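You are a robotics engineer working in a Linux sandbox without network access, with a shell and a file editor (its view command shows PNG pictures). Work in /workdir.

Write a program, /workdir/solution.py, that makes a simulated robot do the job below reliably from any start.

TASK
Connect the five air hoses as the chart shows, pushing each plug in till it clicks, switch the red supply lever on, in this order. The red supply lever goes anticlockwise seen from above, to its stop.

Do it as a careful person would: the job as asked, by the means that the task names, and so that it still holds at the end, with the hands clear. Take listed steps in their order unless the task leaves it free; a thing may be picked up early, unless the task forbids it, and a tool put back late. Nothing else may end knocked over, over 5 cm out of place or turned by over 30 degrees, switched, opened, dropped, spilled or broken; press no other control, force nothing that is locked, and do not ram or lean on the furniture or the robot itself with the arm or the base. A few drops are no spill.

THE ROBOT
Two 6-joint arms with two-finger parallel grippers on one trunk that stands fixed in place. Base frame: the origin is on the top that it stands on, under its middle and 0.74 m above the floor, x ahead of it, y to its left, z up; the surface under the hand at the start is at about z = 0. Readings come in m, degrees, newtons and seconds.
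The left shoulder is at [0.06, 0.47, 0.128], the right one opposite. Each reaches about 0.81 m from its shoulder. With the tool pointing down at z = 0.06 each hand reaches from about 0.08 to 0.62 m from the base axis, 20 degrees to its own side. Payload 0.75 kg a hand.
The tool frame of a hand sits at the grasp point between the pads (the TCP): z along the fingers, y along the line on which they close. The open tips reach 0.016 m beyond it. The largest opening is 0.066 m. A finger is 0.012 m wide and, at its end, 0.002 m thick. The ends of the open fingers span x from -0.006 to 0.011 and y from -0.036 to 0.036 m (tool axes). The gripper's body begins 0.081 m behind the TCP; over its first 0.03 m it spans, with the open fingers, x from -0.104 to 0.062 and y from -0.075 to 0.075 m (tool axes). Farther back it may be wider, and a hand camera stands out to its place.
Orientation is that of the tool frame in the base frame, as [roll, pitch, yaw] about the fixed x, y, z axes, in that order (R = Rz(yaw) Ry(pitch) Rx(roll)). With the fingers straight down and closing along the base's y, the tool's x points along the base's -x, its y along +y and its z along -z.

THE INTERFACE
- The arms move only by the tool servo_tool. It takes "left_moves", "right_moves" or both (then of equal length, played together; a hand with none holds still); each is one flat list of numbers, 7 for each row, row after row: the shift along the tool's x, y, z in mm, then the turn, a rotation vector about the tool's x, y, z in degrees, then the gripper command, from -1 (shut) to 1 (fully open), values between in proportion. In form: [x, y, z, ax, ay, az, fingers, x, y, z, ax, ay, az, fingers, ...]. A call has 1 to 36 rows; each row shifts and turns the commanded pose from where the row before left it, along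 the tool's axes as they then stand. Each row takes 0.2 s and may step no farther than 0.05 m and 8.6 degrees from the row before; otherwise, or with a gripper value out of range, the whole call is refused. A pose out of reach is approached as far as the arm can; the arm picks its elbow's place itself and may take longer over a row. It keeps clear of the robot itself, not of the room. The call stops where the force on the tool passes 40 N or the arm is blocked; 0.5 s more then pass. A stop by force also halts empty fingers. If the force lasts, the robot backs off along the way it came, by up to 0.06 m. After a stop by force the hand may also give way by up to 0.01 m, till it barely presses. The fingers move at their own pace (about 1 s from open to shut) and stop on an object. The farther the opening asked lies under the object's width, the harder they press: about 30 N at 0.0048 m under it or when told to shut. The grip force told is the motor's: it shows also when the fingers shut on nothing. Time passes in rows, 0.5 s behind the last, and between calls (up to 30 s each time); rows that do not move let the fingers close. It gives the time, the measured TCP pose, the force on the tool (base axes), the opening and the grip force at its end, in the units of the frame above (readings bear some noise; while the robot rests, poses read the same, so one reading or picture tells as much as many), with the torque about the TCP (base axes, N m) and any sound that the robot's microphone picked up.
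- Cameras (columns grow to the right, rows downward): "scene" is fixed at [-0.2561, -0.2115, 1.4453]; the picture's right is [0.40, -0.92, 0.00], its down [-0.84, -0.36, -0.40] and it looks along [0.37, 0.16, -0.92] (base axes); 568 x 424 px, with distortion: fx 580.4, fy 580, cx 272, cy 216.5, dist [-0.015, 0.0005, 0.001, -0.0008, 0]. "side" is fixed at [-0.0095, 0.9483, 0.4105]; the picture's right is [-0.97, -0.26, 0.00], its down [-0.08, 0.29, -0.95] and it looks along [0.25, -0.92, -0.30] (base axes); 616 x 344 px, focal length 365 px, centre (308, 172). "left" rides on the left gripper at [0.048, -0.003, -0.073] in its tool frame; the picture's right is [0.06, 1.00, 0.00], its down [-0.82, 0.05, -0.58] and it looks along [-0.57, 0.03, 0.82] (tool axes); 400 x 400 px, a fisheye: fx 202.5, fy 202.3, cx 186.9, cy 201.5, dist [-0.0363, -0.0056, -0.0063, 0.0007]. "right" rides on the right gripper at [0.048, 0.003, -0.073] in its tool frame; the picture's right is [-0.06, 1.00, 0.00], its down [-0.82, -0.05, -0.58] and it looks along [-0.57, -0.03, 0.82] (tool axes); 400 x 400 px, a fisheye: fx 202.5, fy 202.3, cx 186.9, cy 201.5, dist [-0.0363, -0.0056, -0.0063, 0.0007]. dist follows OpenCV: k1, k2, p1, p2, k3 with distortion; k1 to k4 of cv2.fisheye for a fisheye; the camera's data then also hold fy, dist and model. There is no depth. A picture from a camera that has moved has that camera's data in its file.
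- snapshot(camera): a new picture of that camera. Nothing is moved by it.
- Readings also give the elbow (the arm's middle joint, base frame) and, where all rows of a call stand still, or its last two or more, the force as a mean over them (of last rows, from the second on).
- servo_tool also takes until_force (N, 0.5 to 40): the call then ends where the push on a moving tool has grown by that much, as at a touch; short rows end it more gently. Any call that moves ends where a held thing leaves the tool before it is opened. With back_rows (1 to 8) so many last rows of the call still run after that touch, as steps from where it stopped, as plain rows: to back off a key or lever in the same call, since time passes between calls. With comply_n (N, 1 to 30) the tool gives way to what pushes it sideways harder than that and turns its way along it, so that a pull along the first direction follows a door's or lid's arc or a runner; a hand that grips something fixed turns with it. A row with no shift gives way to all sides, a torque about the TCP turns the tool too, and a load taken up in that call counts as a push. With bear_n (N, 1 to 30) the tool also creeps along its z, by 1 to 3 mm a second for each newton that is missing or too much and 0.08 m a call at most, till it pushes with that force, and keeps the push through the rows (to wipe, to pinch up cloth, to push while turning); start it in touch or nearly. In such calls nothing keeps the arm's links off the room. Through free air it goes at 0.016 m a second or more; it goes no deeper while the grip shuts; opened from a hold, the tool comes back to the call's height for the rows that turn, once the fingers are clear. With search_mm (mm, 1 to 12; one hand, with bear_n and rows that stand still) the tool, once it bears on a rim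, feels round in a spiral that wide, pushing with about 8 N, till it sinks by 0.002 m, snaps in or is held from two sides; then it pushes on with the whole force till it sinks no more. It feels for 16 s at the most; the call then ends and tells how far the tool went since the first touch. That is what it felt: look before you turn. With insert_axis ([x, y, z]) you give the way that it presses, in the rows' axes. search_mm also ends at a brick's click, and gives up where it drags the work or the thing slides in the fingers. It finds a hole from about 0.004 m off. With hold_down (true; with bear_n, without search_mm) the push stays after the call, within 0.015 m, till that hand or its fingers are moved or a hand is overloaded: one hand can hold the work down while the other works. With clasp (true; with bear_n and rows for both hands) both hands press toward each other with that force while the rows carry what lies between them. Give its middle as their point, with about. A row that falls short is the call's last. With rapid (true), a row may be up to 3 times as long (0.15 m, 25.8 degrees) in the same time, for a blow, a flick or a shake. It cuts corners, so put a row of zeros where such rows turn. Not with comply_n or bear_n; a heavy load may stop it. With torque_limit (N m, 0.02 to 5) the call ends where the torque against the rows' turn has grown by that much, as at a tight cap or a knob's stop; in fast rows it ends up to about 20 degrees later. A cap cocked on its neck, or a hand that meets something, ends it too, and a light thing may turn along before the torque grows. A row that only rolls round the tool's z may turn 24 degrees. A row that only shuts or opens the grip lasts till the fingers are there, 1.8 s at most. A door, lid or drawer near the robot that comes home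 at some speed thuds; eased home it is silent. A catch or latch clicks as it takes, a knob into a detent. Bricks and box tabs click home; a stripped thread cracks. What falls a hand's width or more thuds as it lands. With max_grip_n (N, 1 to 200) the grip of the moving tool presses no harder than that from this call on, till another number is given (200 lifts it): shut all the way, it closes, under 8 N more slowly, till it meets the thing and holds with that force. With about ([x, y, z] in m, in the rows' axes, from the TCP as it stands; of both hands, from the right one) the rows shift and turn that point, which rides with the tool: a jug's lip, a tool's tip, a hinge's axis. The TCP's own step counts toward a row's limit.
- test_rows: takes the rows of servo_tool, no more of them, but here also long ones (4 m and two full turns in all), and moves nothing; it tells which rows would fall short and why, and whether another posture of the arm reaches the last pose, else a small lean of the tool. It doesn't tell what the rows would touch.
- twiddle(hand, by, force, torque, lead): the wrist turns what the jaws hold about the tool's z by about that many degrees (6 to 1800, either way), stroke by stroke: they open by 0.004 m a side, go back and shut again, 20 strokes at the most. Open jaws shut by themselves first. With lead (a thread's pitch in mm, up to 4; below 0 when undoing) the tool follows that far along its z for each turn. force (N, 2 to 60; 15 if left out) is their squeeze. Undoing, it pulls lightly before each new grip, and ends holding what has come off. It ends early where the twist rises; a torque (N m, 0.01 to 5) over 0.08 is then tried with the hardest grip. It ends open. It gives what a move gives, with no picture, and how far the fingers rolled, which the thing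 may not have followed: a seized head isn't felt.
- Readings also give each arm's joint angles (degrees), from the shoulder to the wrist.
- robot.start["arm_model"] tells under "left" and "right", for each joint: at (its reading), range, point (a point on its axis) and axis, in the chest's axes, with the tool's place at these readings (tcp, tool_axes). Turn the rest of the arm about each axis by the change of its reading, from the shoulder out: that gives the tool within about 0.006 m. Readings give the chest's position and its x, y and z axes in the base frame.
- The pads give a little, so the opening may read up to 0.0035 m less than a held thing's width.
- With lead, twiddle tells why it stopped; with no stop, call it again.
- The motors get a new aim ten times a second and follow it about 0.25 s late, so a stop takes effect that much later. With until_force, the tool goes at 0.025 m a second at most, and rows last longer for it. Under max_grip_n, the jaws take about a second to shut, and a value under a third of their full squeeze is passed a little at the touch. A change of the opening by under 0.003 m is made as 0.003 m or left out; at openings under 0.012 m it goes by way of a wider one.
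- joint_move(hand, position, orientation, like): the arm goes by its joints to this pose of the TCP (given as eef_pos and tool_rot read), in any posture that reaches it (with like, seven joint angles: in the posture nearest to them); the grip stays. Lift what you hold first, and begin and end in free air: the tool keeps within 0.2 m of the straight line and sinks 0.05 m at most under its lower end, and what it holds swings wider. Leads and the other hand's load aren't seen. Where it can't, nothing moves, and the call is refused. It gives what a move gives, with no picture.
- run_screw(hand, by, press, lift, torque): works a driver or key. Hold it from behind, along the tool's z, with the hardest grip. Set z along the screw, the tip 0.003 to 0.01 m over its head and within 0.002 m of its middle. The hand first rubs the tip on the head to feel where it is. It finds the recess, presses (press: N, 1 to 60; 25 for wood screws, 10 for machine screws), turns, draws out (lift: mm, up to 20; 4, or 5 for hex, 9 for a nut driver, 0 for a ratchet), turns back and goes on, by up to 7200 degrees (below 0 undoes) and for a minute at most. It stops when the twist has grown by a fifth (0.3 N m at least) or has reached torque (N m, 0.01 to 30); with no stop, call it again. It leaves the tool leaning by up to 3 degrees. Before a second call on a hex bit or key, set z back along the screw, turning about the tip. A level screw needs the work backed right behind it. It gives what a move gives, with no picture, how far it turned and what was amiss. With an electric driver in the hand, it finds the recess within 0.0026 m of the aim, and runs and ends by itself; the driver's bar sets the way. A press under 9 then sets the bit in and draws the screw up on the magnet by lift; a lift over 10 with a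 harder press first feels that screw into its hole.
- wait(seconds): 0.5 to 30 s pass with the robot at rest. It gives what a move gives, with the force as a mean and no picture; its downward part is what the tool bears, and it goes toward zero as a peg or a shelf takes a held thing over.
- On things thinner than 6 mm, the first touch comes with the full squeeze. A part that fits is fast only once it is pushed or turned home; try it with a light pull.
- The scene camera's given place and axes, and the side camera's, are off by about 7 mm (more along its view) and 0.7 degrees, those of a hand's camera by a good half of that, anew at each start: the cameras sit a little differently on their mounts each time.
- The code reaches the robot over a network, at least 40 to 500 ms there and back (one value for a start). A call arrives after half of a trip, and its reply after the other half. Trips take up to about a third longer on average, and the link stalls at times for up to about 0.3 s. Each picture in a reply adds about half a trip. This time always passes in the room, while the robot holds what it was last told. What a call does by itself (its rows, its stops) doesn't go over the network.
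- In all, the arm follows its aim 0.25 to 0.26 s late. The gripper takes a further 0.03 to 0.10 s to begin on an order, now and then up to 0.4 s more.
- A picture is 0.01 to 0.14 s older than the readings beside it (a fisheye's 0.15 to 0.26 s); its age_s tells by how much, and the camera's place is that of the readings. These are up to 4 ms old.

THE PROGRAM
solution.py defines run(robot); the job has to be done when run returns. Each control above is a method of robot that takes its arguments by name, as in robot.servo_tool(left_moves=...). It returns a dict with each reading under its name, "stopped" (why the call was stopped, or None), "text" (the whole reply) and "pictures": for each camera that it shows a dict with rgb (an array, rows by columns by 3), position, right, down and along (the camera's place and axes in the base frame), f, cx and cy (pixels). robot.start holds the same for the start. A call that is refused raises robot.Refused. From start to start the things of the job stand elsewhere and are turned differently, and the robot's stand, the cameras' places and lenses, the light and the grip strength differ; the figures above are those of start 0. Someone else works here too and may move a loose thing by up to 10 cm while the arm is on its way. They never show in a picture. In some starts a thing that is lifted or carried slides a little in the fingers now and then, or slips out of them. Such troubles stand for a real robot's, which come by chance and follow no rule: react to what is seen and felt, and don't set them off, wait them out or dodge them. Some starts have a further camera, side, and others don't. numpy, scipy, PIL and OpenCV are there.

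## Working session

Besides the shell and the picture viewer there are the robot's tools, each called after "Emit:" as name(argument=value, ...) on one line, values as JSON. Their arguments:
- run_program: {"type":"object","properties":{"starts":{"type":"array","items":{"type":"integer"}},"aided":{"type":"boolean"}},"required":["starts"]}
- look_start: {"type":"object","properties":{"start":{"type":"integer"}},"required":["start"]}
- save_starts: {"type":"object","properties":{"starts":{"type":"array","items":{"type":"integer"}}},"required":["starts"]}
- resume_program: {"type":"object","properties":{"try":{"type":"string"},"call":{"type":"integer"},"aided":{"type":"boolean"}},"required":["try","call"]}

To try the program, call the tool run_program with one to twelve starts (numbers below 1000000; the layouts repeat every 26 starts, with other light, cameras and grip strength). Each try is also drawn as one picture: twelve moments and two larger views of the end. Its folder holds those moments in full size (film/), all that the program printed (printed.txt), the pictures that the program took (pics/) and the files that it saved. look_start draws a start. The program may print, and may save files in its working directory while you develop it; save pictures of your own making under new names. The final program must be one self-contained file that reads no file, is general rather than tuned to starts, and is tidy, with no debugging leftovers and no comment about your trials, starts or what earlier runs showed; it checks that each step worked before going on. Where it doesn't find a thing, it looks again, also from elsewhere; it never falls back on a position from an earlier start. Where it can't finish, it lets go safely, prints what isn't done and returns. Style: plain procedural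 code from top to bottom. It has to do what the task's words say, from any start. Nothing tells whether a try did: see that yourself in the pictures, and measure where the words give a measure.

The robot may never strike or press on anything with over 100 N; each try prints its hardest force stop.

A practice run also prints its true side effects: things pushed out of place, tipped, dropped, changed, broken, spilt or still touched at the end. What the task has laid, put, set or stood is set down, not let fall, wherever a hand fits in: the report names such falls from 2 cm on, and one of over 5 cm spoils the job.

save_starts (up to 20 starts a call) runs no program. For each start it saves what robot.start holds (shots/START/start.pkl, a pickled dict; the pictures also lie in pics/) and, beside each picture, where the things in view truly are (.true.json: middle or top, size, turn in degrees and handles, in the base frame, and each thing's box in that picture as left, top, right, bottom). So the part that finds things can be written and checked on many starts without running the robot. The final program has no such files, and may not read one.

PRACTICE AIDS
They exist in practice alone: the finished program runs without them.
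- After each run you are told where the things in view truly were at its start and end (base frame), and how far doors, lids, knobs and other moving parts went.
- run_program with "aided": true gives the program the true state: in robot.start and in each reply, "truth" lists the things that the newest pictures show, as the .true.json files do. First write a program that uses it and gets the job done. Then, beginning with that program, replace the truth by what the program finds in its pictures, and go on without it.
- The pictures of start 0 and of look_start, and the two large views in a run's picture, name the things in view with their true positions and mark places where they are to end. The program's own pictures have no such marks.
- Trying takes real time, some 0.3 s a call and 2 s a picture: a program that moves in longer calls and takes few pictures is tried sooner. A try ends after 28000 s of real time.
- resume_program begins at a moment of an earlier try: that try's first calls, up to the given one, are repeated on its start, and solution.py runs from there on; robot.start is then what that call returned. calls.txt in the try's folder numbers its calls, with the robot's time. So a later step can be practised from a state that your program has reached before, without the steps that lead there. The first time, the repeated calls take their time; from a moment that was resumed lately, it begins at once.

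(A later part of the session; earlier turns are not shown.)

Emit:
run_program(starts=[390,391,392,393,394,395,396,397,398,399,400,401])

```text
start 390: the program ran to its end; ended at 977 s after 624 calls; force stops 0; side effects: none; picture: runs/037_start390/film.png
truly, at the start (base frame, m): green air hose middle [0.302, 0.149, 0.003]; green hose plug middle [0.281, 0.33, 0.008], turned 100.0 degrees; green hose plug middle [0.316, -0.033, 0.008], turned -90.0 degrees; blue air hose middle [0.259, -0.111, 0.007]; blue hose plug middle [0.277, 0.071, 0.008], turned 177.0 degrees; blue hose plug middle [0.215, -0.289, 0.008], turned -14.0 degrees; yellow air hose middle [0.125, 0.202, 0.003]; yellow hose plug middle [0.167, 0.38, 0.008], turned 33.0 degrees; yellow hose plug middle [0.083, 0.023, 0.008], turned 47.0 degrees; red air hose middle [0.266, 0.301, 0.003]; red hose plug middle [0.271, 0.484, 0.008], turned 57.0 degrees; red hose plug middle [0.261, 0.119, 0.008], turned 42.0 degrees; black air hose middle [0.265, -0.135, 0.003]; black hose plug middle [0.25, 0.046, 0.008], turned 128.0 degrees; black hose plug middle [0.284, -0.315, 0.008], turned 79.0 degrees; red supply lever middle [0.419, 0.155, 0.09], turned to 0.0 degrees (shut 0.0, open 90.0)
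truly, at the end (base frame, m): green air hose middle [0.263, 0.234, 0.024]; green hose plug middle [0.362, 0.264, 0.045], turned 91.0 degrees; green hose plug middle [0.362, 0.194, 0.045], turned -90.0 degrees; blue air hose middle [0.264, 0.089, 0.028]; blue hose plug middle [0.362, 0.144, 0.045], turned 90.0 degrees; blue hose plug middle [0.362, 0.027, 0.045], turned 90.0 degrees; yellow air hose middle [0.284, 0.194, 0.035]; yellow hose plug middle [0.362, 0.309, 0.045], turned -79.0 degrees; yellow hose plug middle [0.362, 0.074, 0.045], turned 90.0 degrees; red air hose middle [0.267, -0.084, 0.034]; red hose plug middle [0.362, -0.019, 0.045], turned -90.0 degrees; red hose plug middle [0.362, -0.139, 0.045], turned 66.0 degrees; black air hose middle [0.275, -0.155, 0.024]; black hose plug middle [0.362, -0.066, 0.045], turned 91.0 degrees; black hose plug middle [0.362, -0.253, 0.045], turned 110.0 degrees; red supply lever middle [0.433, 0.169, 0.09], turned to 90.0 degrees (shut 0.0, open 90.0)
truly, parts that move: red supply lever turns from 0 (shut) to 90 (open) degrees: 0 at the start, 0 to 90 on the way, 90 at the end
The chart says: green START 1 to SUPPLY P1, blue SUPPLY P2 to MAIN 1, yellow START 2 to MAIN 14, red MAIN 4 to CYLINDER A, black MAIN 2 to CYLINDER B
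The green hose has clicked into SUPPLY P1
The green hose has clicked into START 1
The black hose has clicked into MAIN 2
The black hose has clicked into CYLINDER B
The red hose has clicked into CYLINDER A
The red hose has clicked into MAIN 4
The blue hose has clicked into SUPPLY P2
The blue hose has clicked into MAIN 1
The yellow hose has clicked into START 2
The yellow hose has clicked into MAIN 14
All five hoses are connected and the supply is on.

start 391: the program ran to its end; ended at 923 s after 545 calls; force stops 0; side effects: none; picture: runs/037_start391/film.png
truly, at the start (base frame, m): green air hose middle [0.351, 0.288, 0.003]; green hose plug middle [0.354, 0.471, 0.008], turned 94.0 degrees; green hose plug middle [0.347, 0.105, 0.008], turned 37.0 degrees; blue air hose middle [0.082, -0.136, 0.003]; blue hose plug middle [0.098, 0.047, 0.008], turned 62.0 degrees; blue hose plug middle [0.066, -0.318, 0.008], turned 32.0 degrees; yellow air hose middle [0.212, 0.14, 0.003]; yellow hose plug middle [0.205, 0.323, 0.008], turned 49.0 degrees; yellow hose plug middle [0.219, -0.043, 0.008], turned 62.0 degrees; red air hose middle [0.315, 0.219, 0.003]; red hose plug middle [0.316, 0.402, 0.008], turned 59.0 degrees; red hose plug middle [0.314, 0.036, 0.008], turned 44.0 degrees; black air hose middle [0.228, -0.188, 0.003]; black hose plug middle [0.167, -0.015, 0.008], turned 114.0 degrees; black hose plug middle [0.289, -0.36, 0.008], turned 57.0 degrees; red supply lever middle [0.419, 0.155, 0.09], turned to 0.0 degrees (shut 0.0, open 90.0)
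truly, at the end (base frame, m): green air hose middle [0.263, 0.233, 0.026]; green hose plug middle [0.362, 0.264, 0.045], turned 90.0 degrees; green hose plug middle [0.362, 0.194, 0.045], turned 90.0 degrees; blue air hose middle [0.265, 0.09, 0.027]; blue hose plug middle [0.362, 0.144, 0.045], turned 89.0 degrees; blue hose plug middle [0.362, 0.027, 0.045], turned 98.0 degrees; yellow air hose middle [0.284, 0.194, 0.037]; yellow hose plug middle [0.362, 0.309, 0.045], turned -89.0 degrees; yellow hose plug middle [0.362, 0.074, 0.045], turned 86.0 degrees; red air hose middle [0.265, -0.075, 0.028]; red hose plug middle [0.362, -0.019, 0.045], turned 68.0 degrees; red hose plug middle [0.362, -0.139, 0.045], turned -91.0 degrees; black air hose middle [0.273, -0.157, 0.028]; black hose plug middle [0.362, -0.066, 0.045], turned 87.0 degrees; black hose plug middle [0.362, -0.253, 0.045], turned 88.0 degrees; red supply lever middle [0.433, 0.169, 0.09], turned to 90.0 degrees (shut 0.0, open 90.0)
truly, parts that move: red supply lever turns from 0 (shut) to 90 (open) degrees: 0 at the start, 0 to 90 on the way, 90 at the end
The chart says: green START 1 to SUPPLY P1, blue SUPPLY P2 to MAIN 1, yellow START 2 to MAIN 14, red MAIN 4 to CYLINDER A, black MAIN 2 to CYLINDER B
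The black hose has clicked into MAIN 2
The black hose has clicked into CYLINDER B
The red hose has clicked into CYLINDER A
The red hose has clicked into MAIN 4
The green hose has clicked into START 1
The green hose has clicked into SUPPLY P1
The blue hose has clicked into SUPPLY P2
The blue hose has clicked into MAIN 1
The yellow hose has clicked into START 2
The yellow hose has clicked into MAIN 14
All five hoses are connected and the supply is on.

start 392: the program ran to its end; ended at 1257 s after 672 calls; force stops 0; side effects: none; picture: runs/037_start392/film.png
truly, at the start (base frame, m): green air hose middle [0.301, 0.303, 0.003]; green hose plug middle [0.348, 0.479, 0.008], turned 151.0 degrees; green hose plug middle [0.274, 0.122, 0.008], turned 1.0 degrees; blue air hose middle [0.23, -0.152, 0.003]; blue hose plug middle [0.277, 0.025, 0.008], turned 52.0 degrees; blue hose plug middle [0.182, -0.329, 0.008], turned 22.0 degrees; yellow air hose middle [0.058, 0.147, 0.003]; yellow hose plug middle [0.042, 0.329, 0.008], turned 52.0 degrees; yellow hose plug middle [0.074, -0.035, 0.008], turned 65.0 degrees; red air hose middle [0.247, 0.218, 0.003]; red hose plug middle [0.293, 0.396, 0.008], turned 49.0 degrees; red hose plug middle [0.206, 0.04, 0.008], turned 20.0 degrees; black air hose middle [0.267, -0.282, 0.003]; black hose plug middle [0.267, -0.099, 0.008], turned 95.0 degrees; black hose plug middle [0.265, -0.465, 0.008], turned 37.0 degrees; red supply lever middle [0.369, 0.155, 0.09], turned to 0.0 degrees (shut 0.0, open 90.0)
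truly, at the end (base frame, m): green air hose middle [0.213, 0.233, 0.024]; green hose plug middle [0.312, 0.264, 0.045], turned -103.0 degrees; green hose plug middle [0.312, 0.194, 0.045], turned -99.0 degrees; blue air hose middle [0.215, 0.092, 0.025]; blue hose plug middle [0.312, 0.144, 0.045], turned -83.0 degrees; blue hose plug middle [0.312, 0.027, 0.045], turned 56.0 degrees; yellow air hose middle [0.234, 0.193, 0.035]; yellow hose plug middle [0.312, 0.309, 0.045], turned 125.0 degrees; yellow hose plug middle [0.312, 0.074, 0.045], turned 70.0 degrees; red air hose middle [0.216, -0.067, 0.028]; red hose plug middle [0.312, -0.019, 0.045], turned -101.0 degrees; red hose plug middle [0.312, -0.139, 0.045], turned -167.0 degrees; black air hose middle [0.223, -0.155, 0.028]; black hose plug middle [0.312, -0.066, 0.045], turned 88.0 degrees; black hose plug middle [0.312, -0.253, 0.045], turned -65.0 degrees; red supply lever middle [0.383, 0.169, 0.09], turned to 90.0 degrees (shut 0.0, open 90.0)
truly, parts that move: red supply lever turns from 0 (shut) to 90 (open) degrees: 0 at the start, 0 to 90 on the way, 90 at the end
The chart says: green START 1 to SUPPLY P1, blue SUPPLY P2 to MAIN 1, yellow START 2 to MAIN 14, red MAIN 4 to CYLINDER A, black MAIN 2 to CYLINDER B
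The green hose has clicked into START 1
The green hose has clicked into SUPPLY P1
The blue hose has clicked into SUPPLY P2
The blue hose has clicked into MAIN 1
The black hose has clicked into MAIN 2
The black hose has clicked into CYLINDER B
The red hose has clicked into MAIN 4
The red hose has clicked into CYLINDER A
The yellow hose has clicked into MAIN 14
The yellow hose has clicked into START 2
All five hoses are connected and the supply is on.

start 393: the program ran to its end; ended at 1624 s after 898 calls; force stops 0; side effects: none; picture: runs/037_start393/film.png
truly, at the start (base frame, m): green air hose middle [0.271, 0.136, 0.003]; green hose plug middle [0.253, 0.318, 0.008], turned 107.0 degrees; green hose plug middle [0.28, -0.046, 0.008], turned 48.0 degrees; blue air hose middle [0.285, -0.288, 0.003]; blue hose plug middle [0.261, -0.106, 0.008], turned 75.0 degrees; blue hose plug middle [0.31, -0.469, 0.008], turned 45.0 degrees; yellow air hose middle [0.133, 0.109, 0.003]; yellow hose plug middle [0.113, 0.289, 0.008], turned 140.0 degrees; yellow hose plug middle [0.202, -0.058, 0.008], turned -156.0 degrees; red air hose middle [0.274, 0.296, 0.003]; red hose plug middle [0.256, 0.478, 0.008], turned 62.0 degrees; red hose plug middle [0.291, 0.114, 0.008], turned 41.0 degrees; black air hose middle [0.146, -0.182, 0.009]; black hose plug middle [0.223, -0.02, 0.009], turned 58.0 degrees; black hose plug middle [0.108, -0.36, 0.008], turned -3.0 degrees; red supply lever middle [0.369, 0.105, 0.09], turned to 0.0 degrees (shut 0.0, open 90.0)
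truly, at the end (base frame, m): green air hose middle [0.213, 0.182, 0.024]; green hose plug middle [0.312, 0.214, 0.045], turned -43.0 degrees; green hose plug middle [0.312, 0.144, 0.045], turned -71.0 degrees; blue air hose middle [0.215, 0.043, 0.029]; blue hose plug middle [0.312, 0.094, 0.045], turned -67.0 degrees; blue hose plug middle [0.312, -0.023, 0.045], turned -101.0 degrees; yellow air hose middle [0.233, 0.14, 0.034]; yellow hose plug middle [0.312, 0.259, 0.045], turned -88.0 degrees; yellow hose plug middle [0.312, 0.024, 0.045], turned -109.0 degrees; red air hose middle [0.216, -0.124, 0.025]; red hose plug middle [0.312, -0.069, 0.045], turned 90.0 degrees; red hose plug middle [0.312, -0.189, 0.045], turned -103.0 degrees; black air hose middle [0.223, -0.205, 0.029]; black hose plug middle [0.312, -0.116, 0.045], turned -76.0 degrees; black hose plug middle [0.312, -0.303, 0.045], turned 67.0 degrees; red supply lever middle [0.383, 0.119, 0.09], turned to 90.0 degrees (shut 0.0, open 90.0)
truly, parts that move: red supply lever turns from 0 (shut) to 90 (open) degrees: 0 at the start, 0 to 90 on the way, 90 at the end
The chart says: green START 1 to SUPPLY P1, blue SUPPLY P2 to MAIN 1, yellow START 2 to MAIN 14, red MAIN 4 to CYLINDER A, black MAIN 2 to CYLINDER B
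The green hose has clicked into START 1
The green hose has clicked into SUPPLY P1
The yellow hose has clicked into MAIN 14
The yellow hose has clicked into START 2
The red hose has clicked into CYLINDER A
The red hose has clicked into MAIN 4
The black hose has clicked into CYLINDER B
The black hose has clicked into MAIN 2
The blue hose has clicked into MAIN 1
The blue hose has clicked into SUPPLY P2
All five hoses are connected and the supply is on.

start 394: the program ran to its end; ended at 1412 s after 686 calls; force stops 0; side effects: none; picture: runs/037_start394/film.png
truly, at the start (base frame, m): green air hose middle [0.307, 0.179, 0.003]; green hose plug middle [0.299, 0.362, 0.008], turned 120.0 degrees; green hose plug middle [0.314, -0.004, 0.008], turned 23.0 degrees; blue air hose middle [0.075, -0.12, 0.003]; blue hose plug middle [0.054, 0.062, 0.008], turned 73.0 degrees; blue hose plug middle [0.097, -0.302, 0.008], turned 43.0 degrees; yellow air hose middle [0.205, 0.31, 0.003]; yellow hose plug middle [0.205, 0.493, 0.008], turned 46.0 degrees; yellow hose plug middle [0.205, 0.127, 0.008], turned 60.0 degrees; red air hose middle [0.342, 0.305, 0.003]; red hose plug middle [0.35, 0.488, 0.008], turned 67.0 degrees; red hose plug middle [0.354, 0.123, 0.008], turned 26.0 degrees; black air hose middle [0.224, -0.239, 0.003]; black hose plug middle [0.237, -0.056, 0.008], turned 91.0 degrees; black hose plug middle [0.211, -0.421, 0.008], turned 34.0 degrees; red supply lever middle [0.419, 0.155, 0.09], turned to 0.0 degrees (shut 0.0, open 90.0)
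truly, at the end (base frame, m): green air hose middle [0.263, 0.233, 0.024]; green hose plug middle [0.362, 0.264, 0.045], turned -75.0 degrees; green hose plug middle [0.362, 0.194, 0.045], turned 150.0 degrees; blue air hose middle [0.265, 0.092, 0.026]; blue hose plug middle [0.362, 0.144, 0.045], turned -71.0 degrees; blue hose plug middle [0.362, 0.027, 0.045], turned 97.0 degrees; yellow air hose middle [0.284, 0.193, 0.035]; yellow hose plug middle [0.362, 0.309, 0.045], turned -90.0 degrees; yellow hose plug middle [0.362, 0.074, 0.045], turned 87.0 degrees; red air hose middle [0.266, -0.088, 0.036]; red hose plug middle [0.362, -0.139, 0.045], turned -91.0 degrees; red hose plug middle [0.362, -0.019, 0.045], turned -90.0 degrees; black air hose middle [0.272, -0.155, 0.029]; black hose plug middle [0.362, -0.066, 0.045], turned 91.0 degrees; black hose plug middle [0.362, -0.253, 0.045], turned 89.0 degrees; red supply lever middle [0.433, 0.169, 0.09], turned to 90.0 degrees (shut 0.0, open 90.0)
truly, parts that move: red supply lever turns from 0 (shut) to 90 (open) degrees: 0 at the start, 0 to 90 on the way, 90 at the end
The chart says: green START 1 to SUPPLY P1, blue SUPPLY P2 to MAIN 1, yellow START 2 to MAIN 14, red MAIN 4 to CYLINDER A, black MAIN 2 to CYLINDER B
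The black hose has clicked into CYLINDER B
The black hose has clicked into MAIN 2
The red hose has clicked into MAIN 4
The red hose has clicked into CYLINDER A
The green hose has clicked into START 1
The green hose has clicked into SUPPLY P1
The blue hose has clicked into SUPPLY P2
The blue hose has clicked into MAIN 1
The yellow hose has clicked into MAIN 14
The yellow hose has clicked into START 2
All five hoses are connected and the supply is on.

start 395: the program ran to its end; ended at 844 s after 548 calls; force stops 0; side effects: none; picture: runs/037_start395/film.png
truly, at the start (base frame, m): green air hose middle [0.303, 0.268, 0.003]; green hose plug middle [0.281, 0.45, 0.008], turned 136.0 degrees; green hose plug middle [0.324, 0.087, 0.008], turned 135.0 degrees; blue air hose middle [0.122, -0.114, 0.003]; blue hose plug middle [0.123, 0.069, 0.008], turned 66.0 degrees; blue hose plug middle [0.12, -0.297, 0.008], turned 36.0 degrees; yellow air hose middle [0.166, 0.13, 0.003]; yellow hose plug middle [0.182, 0.312, 0.008], turned 41.0 degrees; yellow hose plug middle [0.15, -0.052, 0.008], turned 55.0 degrees; red air hose middle [0.301, 0.184, 0.004]; red hose plug middle [0.305, 0.367, 0.008], turned 90.0 degrees; red hose plug middle [0.297, 0.001, 0.008], turned 46.0 degrees; black air hose middle [0.324, -0.205, 0.003]; black hose plug middle [0.341, -0.023, 0.008], turned 90.0 degrees; black hose plug middle [0.306, -0.387, 0.008], turned 32.0 degrees; red supply lever middle [0.419, 0.155, 0.09], turned to 0.0 degrees (shut 0.0, open 90.0)
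truly, at the end (base frame, m): green air hose middle [0.263, 0.229, 0.026]; green hose plug middle [0.362, 0.264, 0.045], turned 90.0 degrees; green hose plug middle [0.362, 0.194, 0.045], turned 90.0 degrees; blue air hose middle [0.265, 0.091, 0.027]; blue hose plug middle [0.362, 0.144, 0.045], turned 89.0 degrees; blue hose plug middle [0.362, 0.027, 0.045], turned 135.0 degrees; yellow air hose middle [0.283, 0.194, 0.038]; yellow hose plug middle [0.362, 0.309, 0.045], turned -52.0 degrees; yellow hose plug middle [0.362, 0.074, 0.045], turned 87.0 degrees; red air hose middle [0.265, -0.072, 0.026]; red hose plug middle [0.362, -0.019, 0.045], turned 90.0 degrees; red hose plug middle [0.362, -0.139, 0.045], turned 63.0 degrees; black air hose middle [0.274, -0.154, 0.027]; black hose plug middle [0.362, -0.066, 0.045], turned -90.0 degrees; black hose plug middle [0.362, -0.253, 0.045], turned 61.0 degrees; red supply lever middle [0.433, 0.169, 0.09], turned to 90.0 degrees (shut 0.0, open 90.0)
truly, parts that move: red supply lever turns from 0 (shut) to 90 (open) degrees: 0 at the start, 0 to 90 on the way, 90 at the end
The chart says: green START 1 to SUPPLY P1, blue SUPPLY P2 to MAIN 1, yellow START 2 to MAIN 14, red MAIN 4 to CYLINDER A, black MAIN 2 to CYLINDER B
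The black hose has clicked into MAIN 2
The black hose has clicked into CYLINDER B
The red hose has clicked into CYLINDER A
The red hose has clicked into MAIN 4
The green hose has clicked into START 1
The green hose has clicked into SUPPLY P1
The blue hose has clicked into MAIN 1
The blue hose has clicked into SUPPLY P2
The yellow hose has clicked into START 2
The yellow hose has clicked into MAIN 14
All five hoses are connected and the supply is on.

start 396: the program ran to its end; ended at 1209 s after 720 calls; force stops 0; side effects: none; picture: runs/037_start396/film.png
truly, at the start (base frame, m): green air hose middle [0.359, 0.319, 0.003]; green hose plug middle [0.398, 0.498, 0.008], turned 83.0 degrees; green hose plug middle [0.321, 0.14, 0.008], turned 25.0 degrees; blue air hose middle [0.136, -0.186, 0.003]; blue hose plug middle [0.112, -0.005, 0.008], turned 74.0 degrees; blue hose plug middle [0.16, -0.367, 0.008], turned 44.0 degrees; yellow air hose middle [0.233, 0.291, 0.003]; yellow hose plug middle [0.287, 0.466, 0.008], turned 29.0 degrees; yellow hose plug middle [0.18, 0.116, 0.008], turned 43.0 degrees; red air hose middle [0.272, 0.174, 0.003]; red hose plug middle [0.327, 0.348, 0.008], turned 42.0 degrees; red hose plug middle [0.216, 0.0, 0.008], turned 27.0 degrees; black air hose middle [0.291, -0.153, 0.003]; black hose plug middle [0.333, 0.025, 0.008], turned 82.0 degrees; black hose plug middle [0.248, -0.331, 0.008], turned 24.0 degrees; red supply lever middle [0.419, 0.155, 0.09], turned to 0.0 degrees (shut 0.0, open 90.0)
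truly, at the end (base frame, m): green air hose middle [0.263, 0.236, 0.024]; green hose plug middle [0.362, 0.264, 0.045], turned 90.0 degrees; green hose plug middle [0.362, 0.194, 0.045], turned -172.0 degrees; blue air hose middle [0.266, 0.09, 0.023]; blue hose plug middle [0.362, 0.144, 0.045], turned 127.0 degrees; blue hose plug middle [0.362, 0.027, 0.045], turned -89.0 degrees; yellow air hose middle [0.285, 0.192, 0.033]; yellow hose plug middle [0.362, 0.309, 0.045], turned 90.0 degrees; yellow hose plug middle [0.362, 0.074, 0.045], turned 82.0 degrees; red air hose middle [0.264, -0.075, 0.027]; red hose plug middle [0.362, -0.019, 0.045], turned 90.0 degrees; red hose plug middle [0.362, -0.139, 0.045], turned 89.0 degrees; black air hose middle [0.273, -0.154, 0.029]; black hose plug middle [0.362, -0.066, 0.045], turned -89.0 degrees; black hose plug middle [0.362, -0.253, 0.045], turned 88.0 degrees; red supply lever middle [0.433, 0.169, 0.09], turned to 90.0 degrees (shut 0.0, open 90.0)
truly, parts that move: red supply lever turns from 0 (shut) to 90 (open) degrees: 0 at the start, 0 to 90 on the way, 90 at the end
The chart says: green START 1 to SUPPLY P1, blue SUPPLY P2 to MAIN 1, yellow START 2 to MAIN 14, red MAIN 4 to CYLINDER A, black MAIN 2 to CYLINDER B
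The black hose has clicked into MAIN 2
The black hose has clicked into CYLINDER B
The red hose has clicked into CYLINDER A
The red hose has clicked into MAIN 4
The green hose has clicked into SUPPLY P1
The green hose has clicked into START 1
The blue hose has clicked into MAIN 1
The blue hose has clicked into SUPPLY P2
The yellow hose has clicked into START 2
The yellow hose has clicked into MAIN 14
All five hoses are connected and the supply is on.

start 397: the program ran to its end; ended at 1080 s after 672 calls; force stops 0; side effects: none; picture: runs/037_start397/film.png
truly, at the start (base frame, m): green air hose middle [0.357, 0.269, 0.003]; green hose plug middle [0.387, 0.45, 0.008], turned -56.0 degrees; green hose plug middle [0.329, 0.088, 0.008], turned -76.0 degrees; blue air hose middle [0.179, -0.108, 0.003]; blue hose plug middle [0.127, 0.067, 0.008], turned 83.0 degrees; blue hose plug middle [0.23, -0.284, 0.008], turned 53.0 degrees; yellow air hose middle [0.2, 0.158, 0.003]; yellow hose plug middle [0.208, 0.341, 0.008], turned 42.0 degrees; yellow hose plug middle [0.191, -0.025, 0.008], turned 56.0 degrees; red air hose middle [0.257, 0.233, 0.003]; red hose plug middle [0.294, 0.412, 0.008], turned 48.0 degrees; red hose plug middle [0.22, 0.053, 0.008], turned 33.0 degrees; black air hose middle [0.313, -0.191, 0.003]; black hose plug middle [0.305, -0.008, 0.008], turned 98.0 degrees; black hose plug middle [0.321, -0.374, 0.008], turned 40.0 degrees; red supply lever middle [0.419, 0.155, 0.09], turned to 0.0 degrees (shut 0.0, open 90.0)
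truly, at the end (base frame, m): green air hose middle [0.263, 0.234, 0.024]; green hose plug middle [0.362, 0.264, 0.045], turned -91.0 degrees; green hose plug middle [0.362, 0.194, 0.045], turned 32.0 degrees; blue air hose middle [0.265, 0.092, 0.026]; blue hose plug middle [0.362, 0.144, 0.045], turned 74.0 degrees; blue hose plug middle [0.362, 0.027, 0.045], turned -94.0 degrees; yellow air hose middle [0.285, 0.194, 0.036]; yellow hose plug middle [0.362, 0.309, 0.045], turned 97.0 degrees; yellow hose plug middle [0.362, 0.074, 0.045], turned -87.0 degrees; red air hose middle [0.265, -0.075, 0.028]; red hose plug middle [0.362, -0.019, 0.045], turned 1.0 degrees; red hose plug middle [0.362, -0.139, 0.045], turned -90.0 degrees; black air hose middle [0.273, -0.157, 0.028]; black hose plug middle [0.362, -0.066, 0.045], turned 157.0 degrees; black hose plug middle [0.362, -0.253, 0.045], turned -90.0 degrees; red supply lever middle [0.433, 0.169, 0.09], turned to 90.0 degrees (shut 0.0, open 90.0)
truly, parts that move: red supply lever turns from 0 (shut) to 90 (open) degrees: 0 at the start, 0 to 90 on the way, 90 at the end
The chart says: green START 1 to SUPPLY P1, blue SUPPLY P2 to MAIN 1, yellow START 2 to MAIN 14, red MAIN 4 to CYLINDER A, black MAIN 2 to CYLINDER B
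The black hose has clicked into CYLINDER B
The black hose has clicked into MAIN 2
The red hose has clicked into CYLINDER A
The red hose has clicked into MAIN 4
The green hose has clicked into START 1
The green hose has clicked into SUPPLY P1
The blue hose has clicked into MAIN 1
The blue hose has clicked into SUPPLY P2
The yellow hose has clicked into START 2
The yellow hose has clicked into MAIN 14
All five hoses are connected and the supply is on.

start 398: the program ran to its end; ended at 1494 s after 774 calls; force stops 0; side effects: none; picture: runs/037_start398/film.png
truly, at the start (base frame, m): green air hose middle [0.296, 0.268, 0.003]; green hose plug middle [0.286, 0.451, 0.008], turned 113.0 degrees; green hose plug middle [0.306, 0.085, 0.008], turned 37.0 degrees; blue air hose middle [0.156, -0.121, 0.003]; blue hose plug middle [0.111, 0.056, 0.008], turned 86.0 degrees; blue hose plug middle [0.204, -0.297, 0.008], turned 61.0 degrees; yellow air hose middle [0.132, 0.098, 0.003]; yellow hose plug middle [0.107, 0.278, 0.008], turned 38.0 degrees; yellow hose plug middle [0.189, -0.075, 0.008], turned 57.0 degrees; red air hose middle [0.273, 0.113, 0.004]; red hose plug middle [0.326, 0.288, 0.008], turned 72.0 degrees; red hose plug middle [0.221, -0.063, 0.008], turned 120.0 degrees; black air hose middle [0.299, -0.23, 0.003]; black hose plug middle [0.278, -0.049, 0.008], turned 102.0 degrees; black hose plug middle [0.32, -0.412, 0.008], turned 44.0 degrees; red supply lever middle [0.419, 0.155, 0.09], turned to 0.0 degrees (shut 0.0, open 90.0)
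truly, at the end (base frame, m): green air hose middle [0.263, 0.235, 0.024]; green hose plug middle [0.362, 0.264, 0.045], turned 157.0 degrees; green hose plug middle [0.362, 0.194, 0.045], turned 89.0 degrees; blue air hose middle [0.266, 0.093, 0.026]; blue hose plug middle [0.362, 0.144, 0.045], turned -39.0 degrees; blue hose plug middle [0.362, 0.027, 0.045], turned 93.0 degrees; yellow air hose middle [0.284, 0.194, 0.035]; yellow hose plug middle [0.362, 0.309, 0.045], turned 125.0 degrees; yellow hose plug middle [0.362, 0.074, 0.045], turned 74.0 degrees; red air hose middle [0.265, -0.072, 0.027]; red hose plug middle [0.362, -0.019, 0.045], turned 89.0 degrees; red hose plug middle [0.362, -0.139, 0.045], turned 88.0 degrees; black air hose middle [0.272, -0.156, 0.029]; black hose plug middle [0.362, -0.066, 0.045], turned 92.0 degrees; black hose plug middle [0.362, -0.253, 0.045], turned 90.0 degrees; red supply lever middle [0.433, 0.169, 0.09], turned to 90.0 degrees (shut 0.0, open 90.0)
truly, parts that move: red supply lever turns from 0 (shut) to 90 (open) degrees: 0 at the start, 0 to 90 on the way, 90 at the end
The chart says: green START 1 to SUPPLY P1, blue SUPPLY P2 to MAIN 1, yellow START 2 to MAIN 14, red MAIN 4 to CYLINDER A, black MAIN 2 to CYLINDER B
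The black hose has clicked into CYLINDER B
The black hose has clicked into MAIN 2
The red hose has clicked into CYLINDER A
The red hose has clicked into MAIN 4
The green hose has clicked into SUPPLY P1
The green hose has clicked into START 1
The blue hose has clicked into MAIN 1
The blue hose has clicked into SUPPLY P2
The yellow hose has clicked into START 2
The yellow hose has clicked into MAIN 14
All five hoses are connected and the supply is on.

start 399: the program ran to its end; ended at 1812 s after 915 calls; force stops 0; side effects: none; picture: runs/037_start399/film.png
truly, at the start (base frame, m): green air hose middle [0.309, 0.304, 0.003]; green hose plug middle [0.291, 0.487, 0.008], turned 101.0 degrees; green hose plug middle [0.326, 0.122, 0.008], turned 43.0 degrees; blue air hose middle [0.122, -0.162, 0.003]; blue hose plug middle [0.089, 0.018, 0.008], turned 77.0 degrees; blue hose plug middle [0.155, -0.342, 0.008], turned 47.0 degrees; yellow air hose middle [0.168, 0.201, 0.003]; yellow hose plug middle [0.172, 0.384, 0.008], turned 44.0 degrees; yellow hose plug middle [0.165, 0.018, 0.008], turned 57.0 degrees; red air hose middle [0.149, 0.135, 0.003]; red hose plug middle [0.143, 0.318, 0.008], turned 61.0 degrees; red hose plug middle [0.155, -0.048, 0.008], turned 46.0 degrees; black air hose middle [0.229, -0.233, 0.003]; black hose plug middle [0.245, -0.05, 0.008], turned 90.0 degrees; black hose plug middle [0.213, -0.415, 0.008], turned 33.0 degrees; red supply lever middle [0.419, 0.155, 0.09], turned to 0.0 degrees (shut 0.0, open 90.0)
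truly, at the end (base frame, m): green air hose middle [0.263, 0.236, 0.024]; green hose plug middle [0.362, 0.264, 0.045], turned -59.0 degrees; green hose plug middle [0.362, 0.194, 0.045], turned 84.0 degrees; blue air hose middle [0.264, 0.093, 0.03]; blue hose plug middle [0.362, 0.144, 0.045], turned -63.0 degrees; blue hose plug middle [0.362, 0.027, 0.045], turned 92.0 degrees; yellow air hose middle [0.284, 0.194, 0.035]; yellow hose plug middle [0.362, 0.309, 0.045], turned -93.0 degrees; yellow hose plug middle [0.362, 0.074, 0.045], turned 95.0 degrees; red air hose middle [0.266, -0.071, 0.027]; red hose plug middle [0.362, -0.019, 0.045], turned 100.0 degrees; red hose plug middle [0.362, -0.139, 0.045], turned -168.0 degrees; black air hose middle [0.272, -0.158, 0.03]; black hose plug middle [0.362, -0.066, 0.045], turned 90.0 degrees; black hose plug middle [0.362, -0.253, 0.045], turned 89.0 degrees; red supply lever middle [0.433, 0.169, 0.09], turned to 90.0 degrees (shut 0.0, open 90.0)
truly, parts that move: red supply lever turns from 0 (shut) to 90 (open) degrees: 0 at the start, 0 to 90 on the way, 90 at the end
The chart says: green START 1 to SUPPLY P1, blue SUPPLY P2 to MAIN 1, yellow START 2 to MAIN 14, red MAIN 4 to CYLINDER A, black MAIN 2 to CYLINDER B
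The black hose has clicked into CYLINDER B
The black hose has clicked into MAIN 2
The red hose has clicked into MAIN 4
The red hose has clicked into CYLINDER A
The green hose has clicked into SUPPLY P1
The green hose has clicked into START 1
The yellow hose has clicked into START 2
The yellow hose has clicked into MAIN 14
The blue hose has clicked into MAIN 1
The blue hose has clicked into SUPPLY P2
All five hoses are connected and the supply is on.

start 400: the program ran to its end; ended at 932 s after 591 calls; force stops 0; side effects: none; picture: runs/037_start400/film.png
truly, at the start (base frame, m): green air hose middle [0.299, 0.294, 0.003]; green hose plug middle [0.291, 0.477, 0.008], turned 98.0 degrees; green hose plug middle [0.307, 0.112, 0.008], turned 40.0 degrees; blue air hose middle [0.293, -0.303, 0.003]; blue hose plug middle [0.315, -0.121, 0.008], turned 60.0 degrees; blue hose plug middle [0.27, -0.484, 0.008], turned 30.0 degrees; yellow air hose middle [0.133, 0.186, 0.005]; yellow hose plug middle [0.178, 0.364, 0.008], turned 48.0 degrees; yellow hose plug middle [0.09, 0.008, 0.008], turned 57.0 degrees; red air hose middle [0.127, 0.106, 0.003]; red hose plug middle [0.119, 0.285, 0.008], turned 116.0 degrees; red hose plug middle [0.139, -0.074, 0.008], turned 87.0 degrees; black air hose middle [0.17, -0.174, 0.003]; black hose plug middle [0.205, 0.006, 0.008], turned 84.0 degrees; black hose plug middle [0.135, -0.354, 0.008], turned 27.0 degrees; red supply lever middle [0.419, 0.155, 0.09], turned to 0.0 degrees (shut 0.0, open 90.0)
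truly, at the end (base frame, m): green air hose middle [0.263, 0.234, 0.024]; green hose plug middle [0.362, 0.264, 0.045], turned -40.0 degrees; green hose plug middle [0.362, 0.194, 0.045], turned 88.0 degrees; blue air hose middle [0.265, 0.092, 0.026]; blue hose plug middle [0.362, 0.144, 0.045], turned -91.0 degrees; blue hose plug middle [0.362, 0.027, 0.045], turned 98.0 degrees; yellow air hose middle [0.284, 0.194, 0.035]; yellow hose plug middle [0.362, 0.309, 0.045], turned 90.0 degrees; yellow hose plug middle [0.362, 0.074, 0.045], turned 88.0 degrees; red air hose middle [0.265, -0.074, 0.027]; red hose plug middle [0.362, -0.019, 0.045], turned 88.0 degrees; red hose plug middle [0.362, -0.139, 0.045], turned -30.0 degrees; black air hose middle [0.272, -0.158, 0.029]; black hose plug middle [0.362, -0.066, 0.045], turned 90.0 degrees; black hose plug middle [0.362, -0.253, 0.045], turned 90.0 degrees; red supply lever middle [0.433, 0.169, 0.09], turned to 90.0 degrees (shut 0.0, open 90.0)
truly, parts that move: red supply lever turns from 0 (shut) to 90 (open) degrees: 0 at the start, 0 to 90 on the way, 90 at the end
The chart says: green START 1 to SUPPLY P1, blue SUPPLY P2 to MAIN 1, yellow START 2 to MAIN 14, red MAIN 4 to CYLINDER A, black MAIN 2 to CYLINDER B
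The green hose has clicked into START 1
The green hose has clicked into SUPPLY P1
The blue hose has clicked into SUPPLY P2
The blue hose has clicked into MAIN 1
The black hose has clicked into CYLINDER B
The black hose has clicked into MAIN 2
The yellow hose has clicked into START 2
The yellow hose has clicked into MAIN 14
The red hose has clicked into MAIN 4
The red hose has clicked into CYLINDER A
All five hoses are connected and the supply is on.

start 401: the program ran to its end; ended at 1493 s after 833 calls; force stops 0; side effects: none; picture: runs/037_start401/film.png
truly, at the start (base frame, m): green air hose middle [0.298, 0.124, 0.003]; green hose plug middle [0.283, 0.304, 0.008], turned 162.0 degrees; green hose plug middle [0.34, -0.053, 0.008], turned 39.0 degrees; blue air hose middle [0.189, -0.249, 0.003]; blue hose plug middle [0.177, -0.066, 0.008], turned 71.0 degrees; blue hose plug middle [0.201, -0.431, 0.008], turned 41.0 degrees; yellow air hose middle [0.155, 0.12, 0.003]; yellow hose plug middle [0.192, 0.299, 0.008], turned 37.0 degrees; yellow hose plug middle [0.118, -0.06, 0.008], turned 50.0 degrees; red air hose middle [0.241, 0.282, 0.003]; red hose plug middle [0.233, 0.465, 0.008], turned -111.0 degrees; red hose plug middle [0.25, 0.099, 0.008], turned -84.0 degrees; black air hose middle [0.163, -0.1, 0.003]; black hose plug middle [0.165, 0.083, 0.008], turned 96.0 degrees; black hose plug middle [0.16, -0.283, 0.008], turned 38.0 degrees; red supply lever middle [0.419, 0.155, 0.09], turned to 0.0 degrees (shut 0.0, open 90.0)
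truly, at the end (base frame, m): green air hose middle [0.269, 0.235, 0.062]; green hose plug middle [0.362, 0.194, 0.045], turned -79.0 degrees; green hose plug middle [0.362, 0.264, 0.045], turned -90.0 degrees; blue air hose middle [0.276, 0.065, 0.024]; blue hose plug middle [0.362, 0.144, 0.045], turned -103.0 degrees; blue hose plug middle [0.362, 0.027, 0.045], turned -92.0 degrees; yellow air hose middle [0.284, 0.194, 0.035]; yellow hose plug middle [0.362, 0.309, 0.045], turned 101.0 degrees; yellow hose plug middle [0.362, 0.074, 0.045], turned 89.0 degrees; red air hose middle [0.278, -0.05, 0.029]; red hose plug middle [0.362, -0.019, 0.045], turned 92.0 degrees; red hose plug middle [0.362, -0.139, 0.045], turned -76.0 degrees; black air hose middle [0.274, -0.156, 0.026]; black hose plug middle [0.362, -0.066, 0.045], turned 95.0 degrees; black hose plug middle [0.362, -0.253, 0.045], turned 57.0 degrees; red supply lever middle [0.433, 0.169, 0.09], turned to 90.0 degrees (shut 0.0, open 90.0)
truly, parts that move: red supply lever turns from 0 (shut) to 90 (open) degrees: 0 at the start, 0 to 90 on the way, 90 at the end
The chart says: green START 1 to SUPPLY P1, blue SUPPLY P2 to MAIN 1, yellow START 2 to MAIN 14, red MAIN 4 to CYLINDER A, black MAIN 2 to CYLINDER B
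The black hose has clicked into CYLINDER B
The black hose has clicked into MAIN 2
The blue hose has clicked into MAIN 1
The blue hose has clicked into SUPPLY P2
The red hose has clicked into CYLINDER A
The red hose has clicked into MAIN 4
The yellow hose has clicked into START 2
The yellow hose has clicked into MAIN 14
The green hose has clicked into START 1
The green hose has clicked into SUPPLY P1
All five hoses are connected and the supply is on.
```

View /workdir/runs/037_start401/film.png

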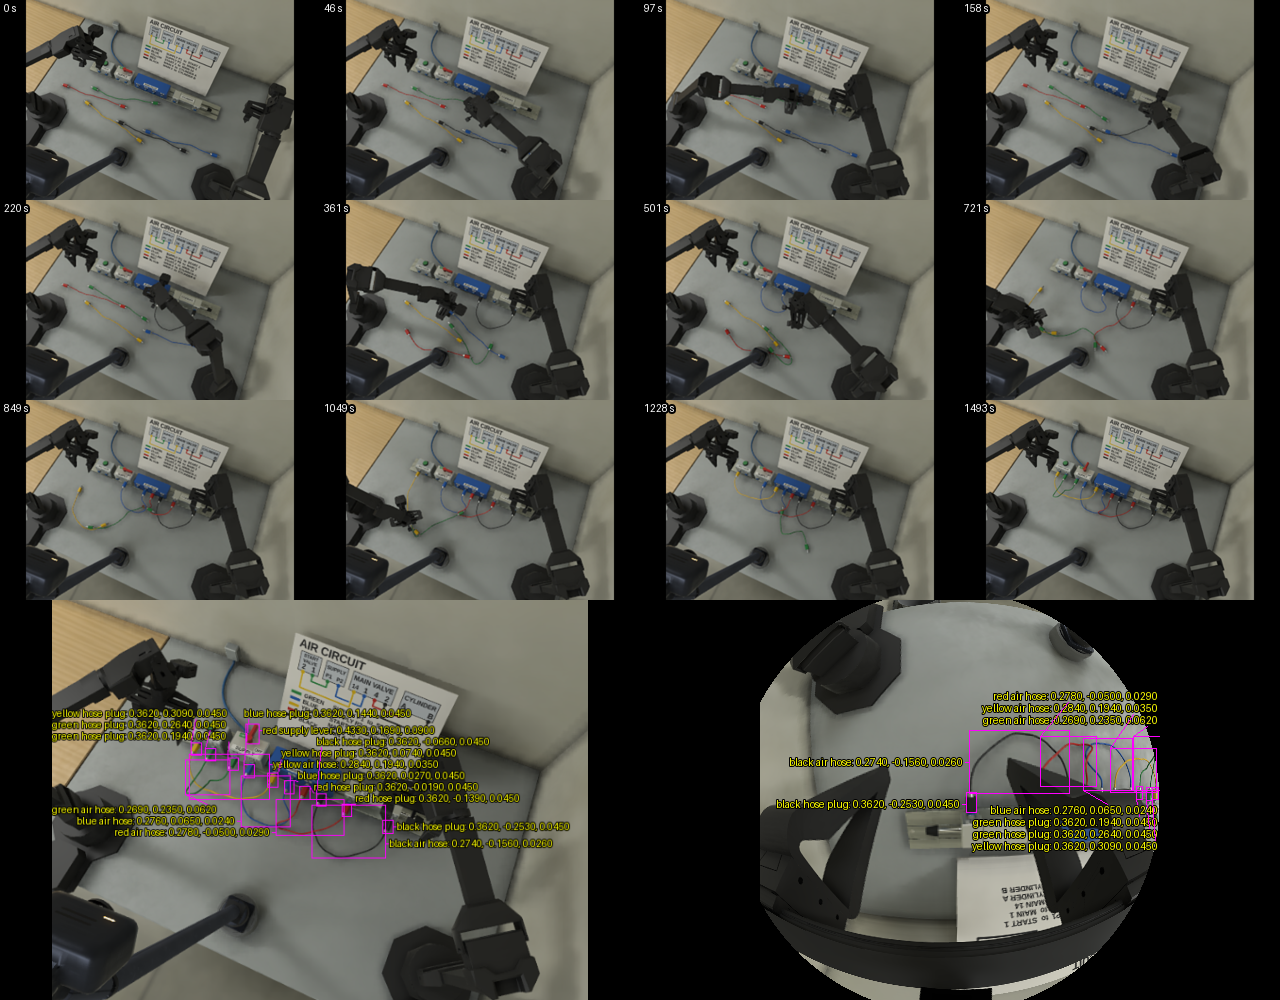

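```bash
cd /workdir; cmp solution.py final_037.py && echo same; for s in $(seq 390 401); do echo -n "$s "; grep -c -i "pop\|thud\|left the tool\|slid" runs/037_start$s/calls.txt; done; head -5 runs/037_start401/calls.txt | cut -c1-200
```

```text
same
390 0
391 0
392 0
393 0
394 0
395 0
396 0
397 0
398 0
399 0
400 0
401 0
1 1.2 s servo_tool
2 2.6 s servo_tool
3 2.7 s snapshot
4 5.9 s servo_tool
5 6.1 s snapshot
```

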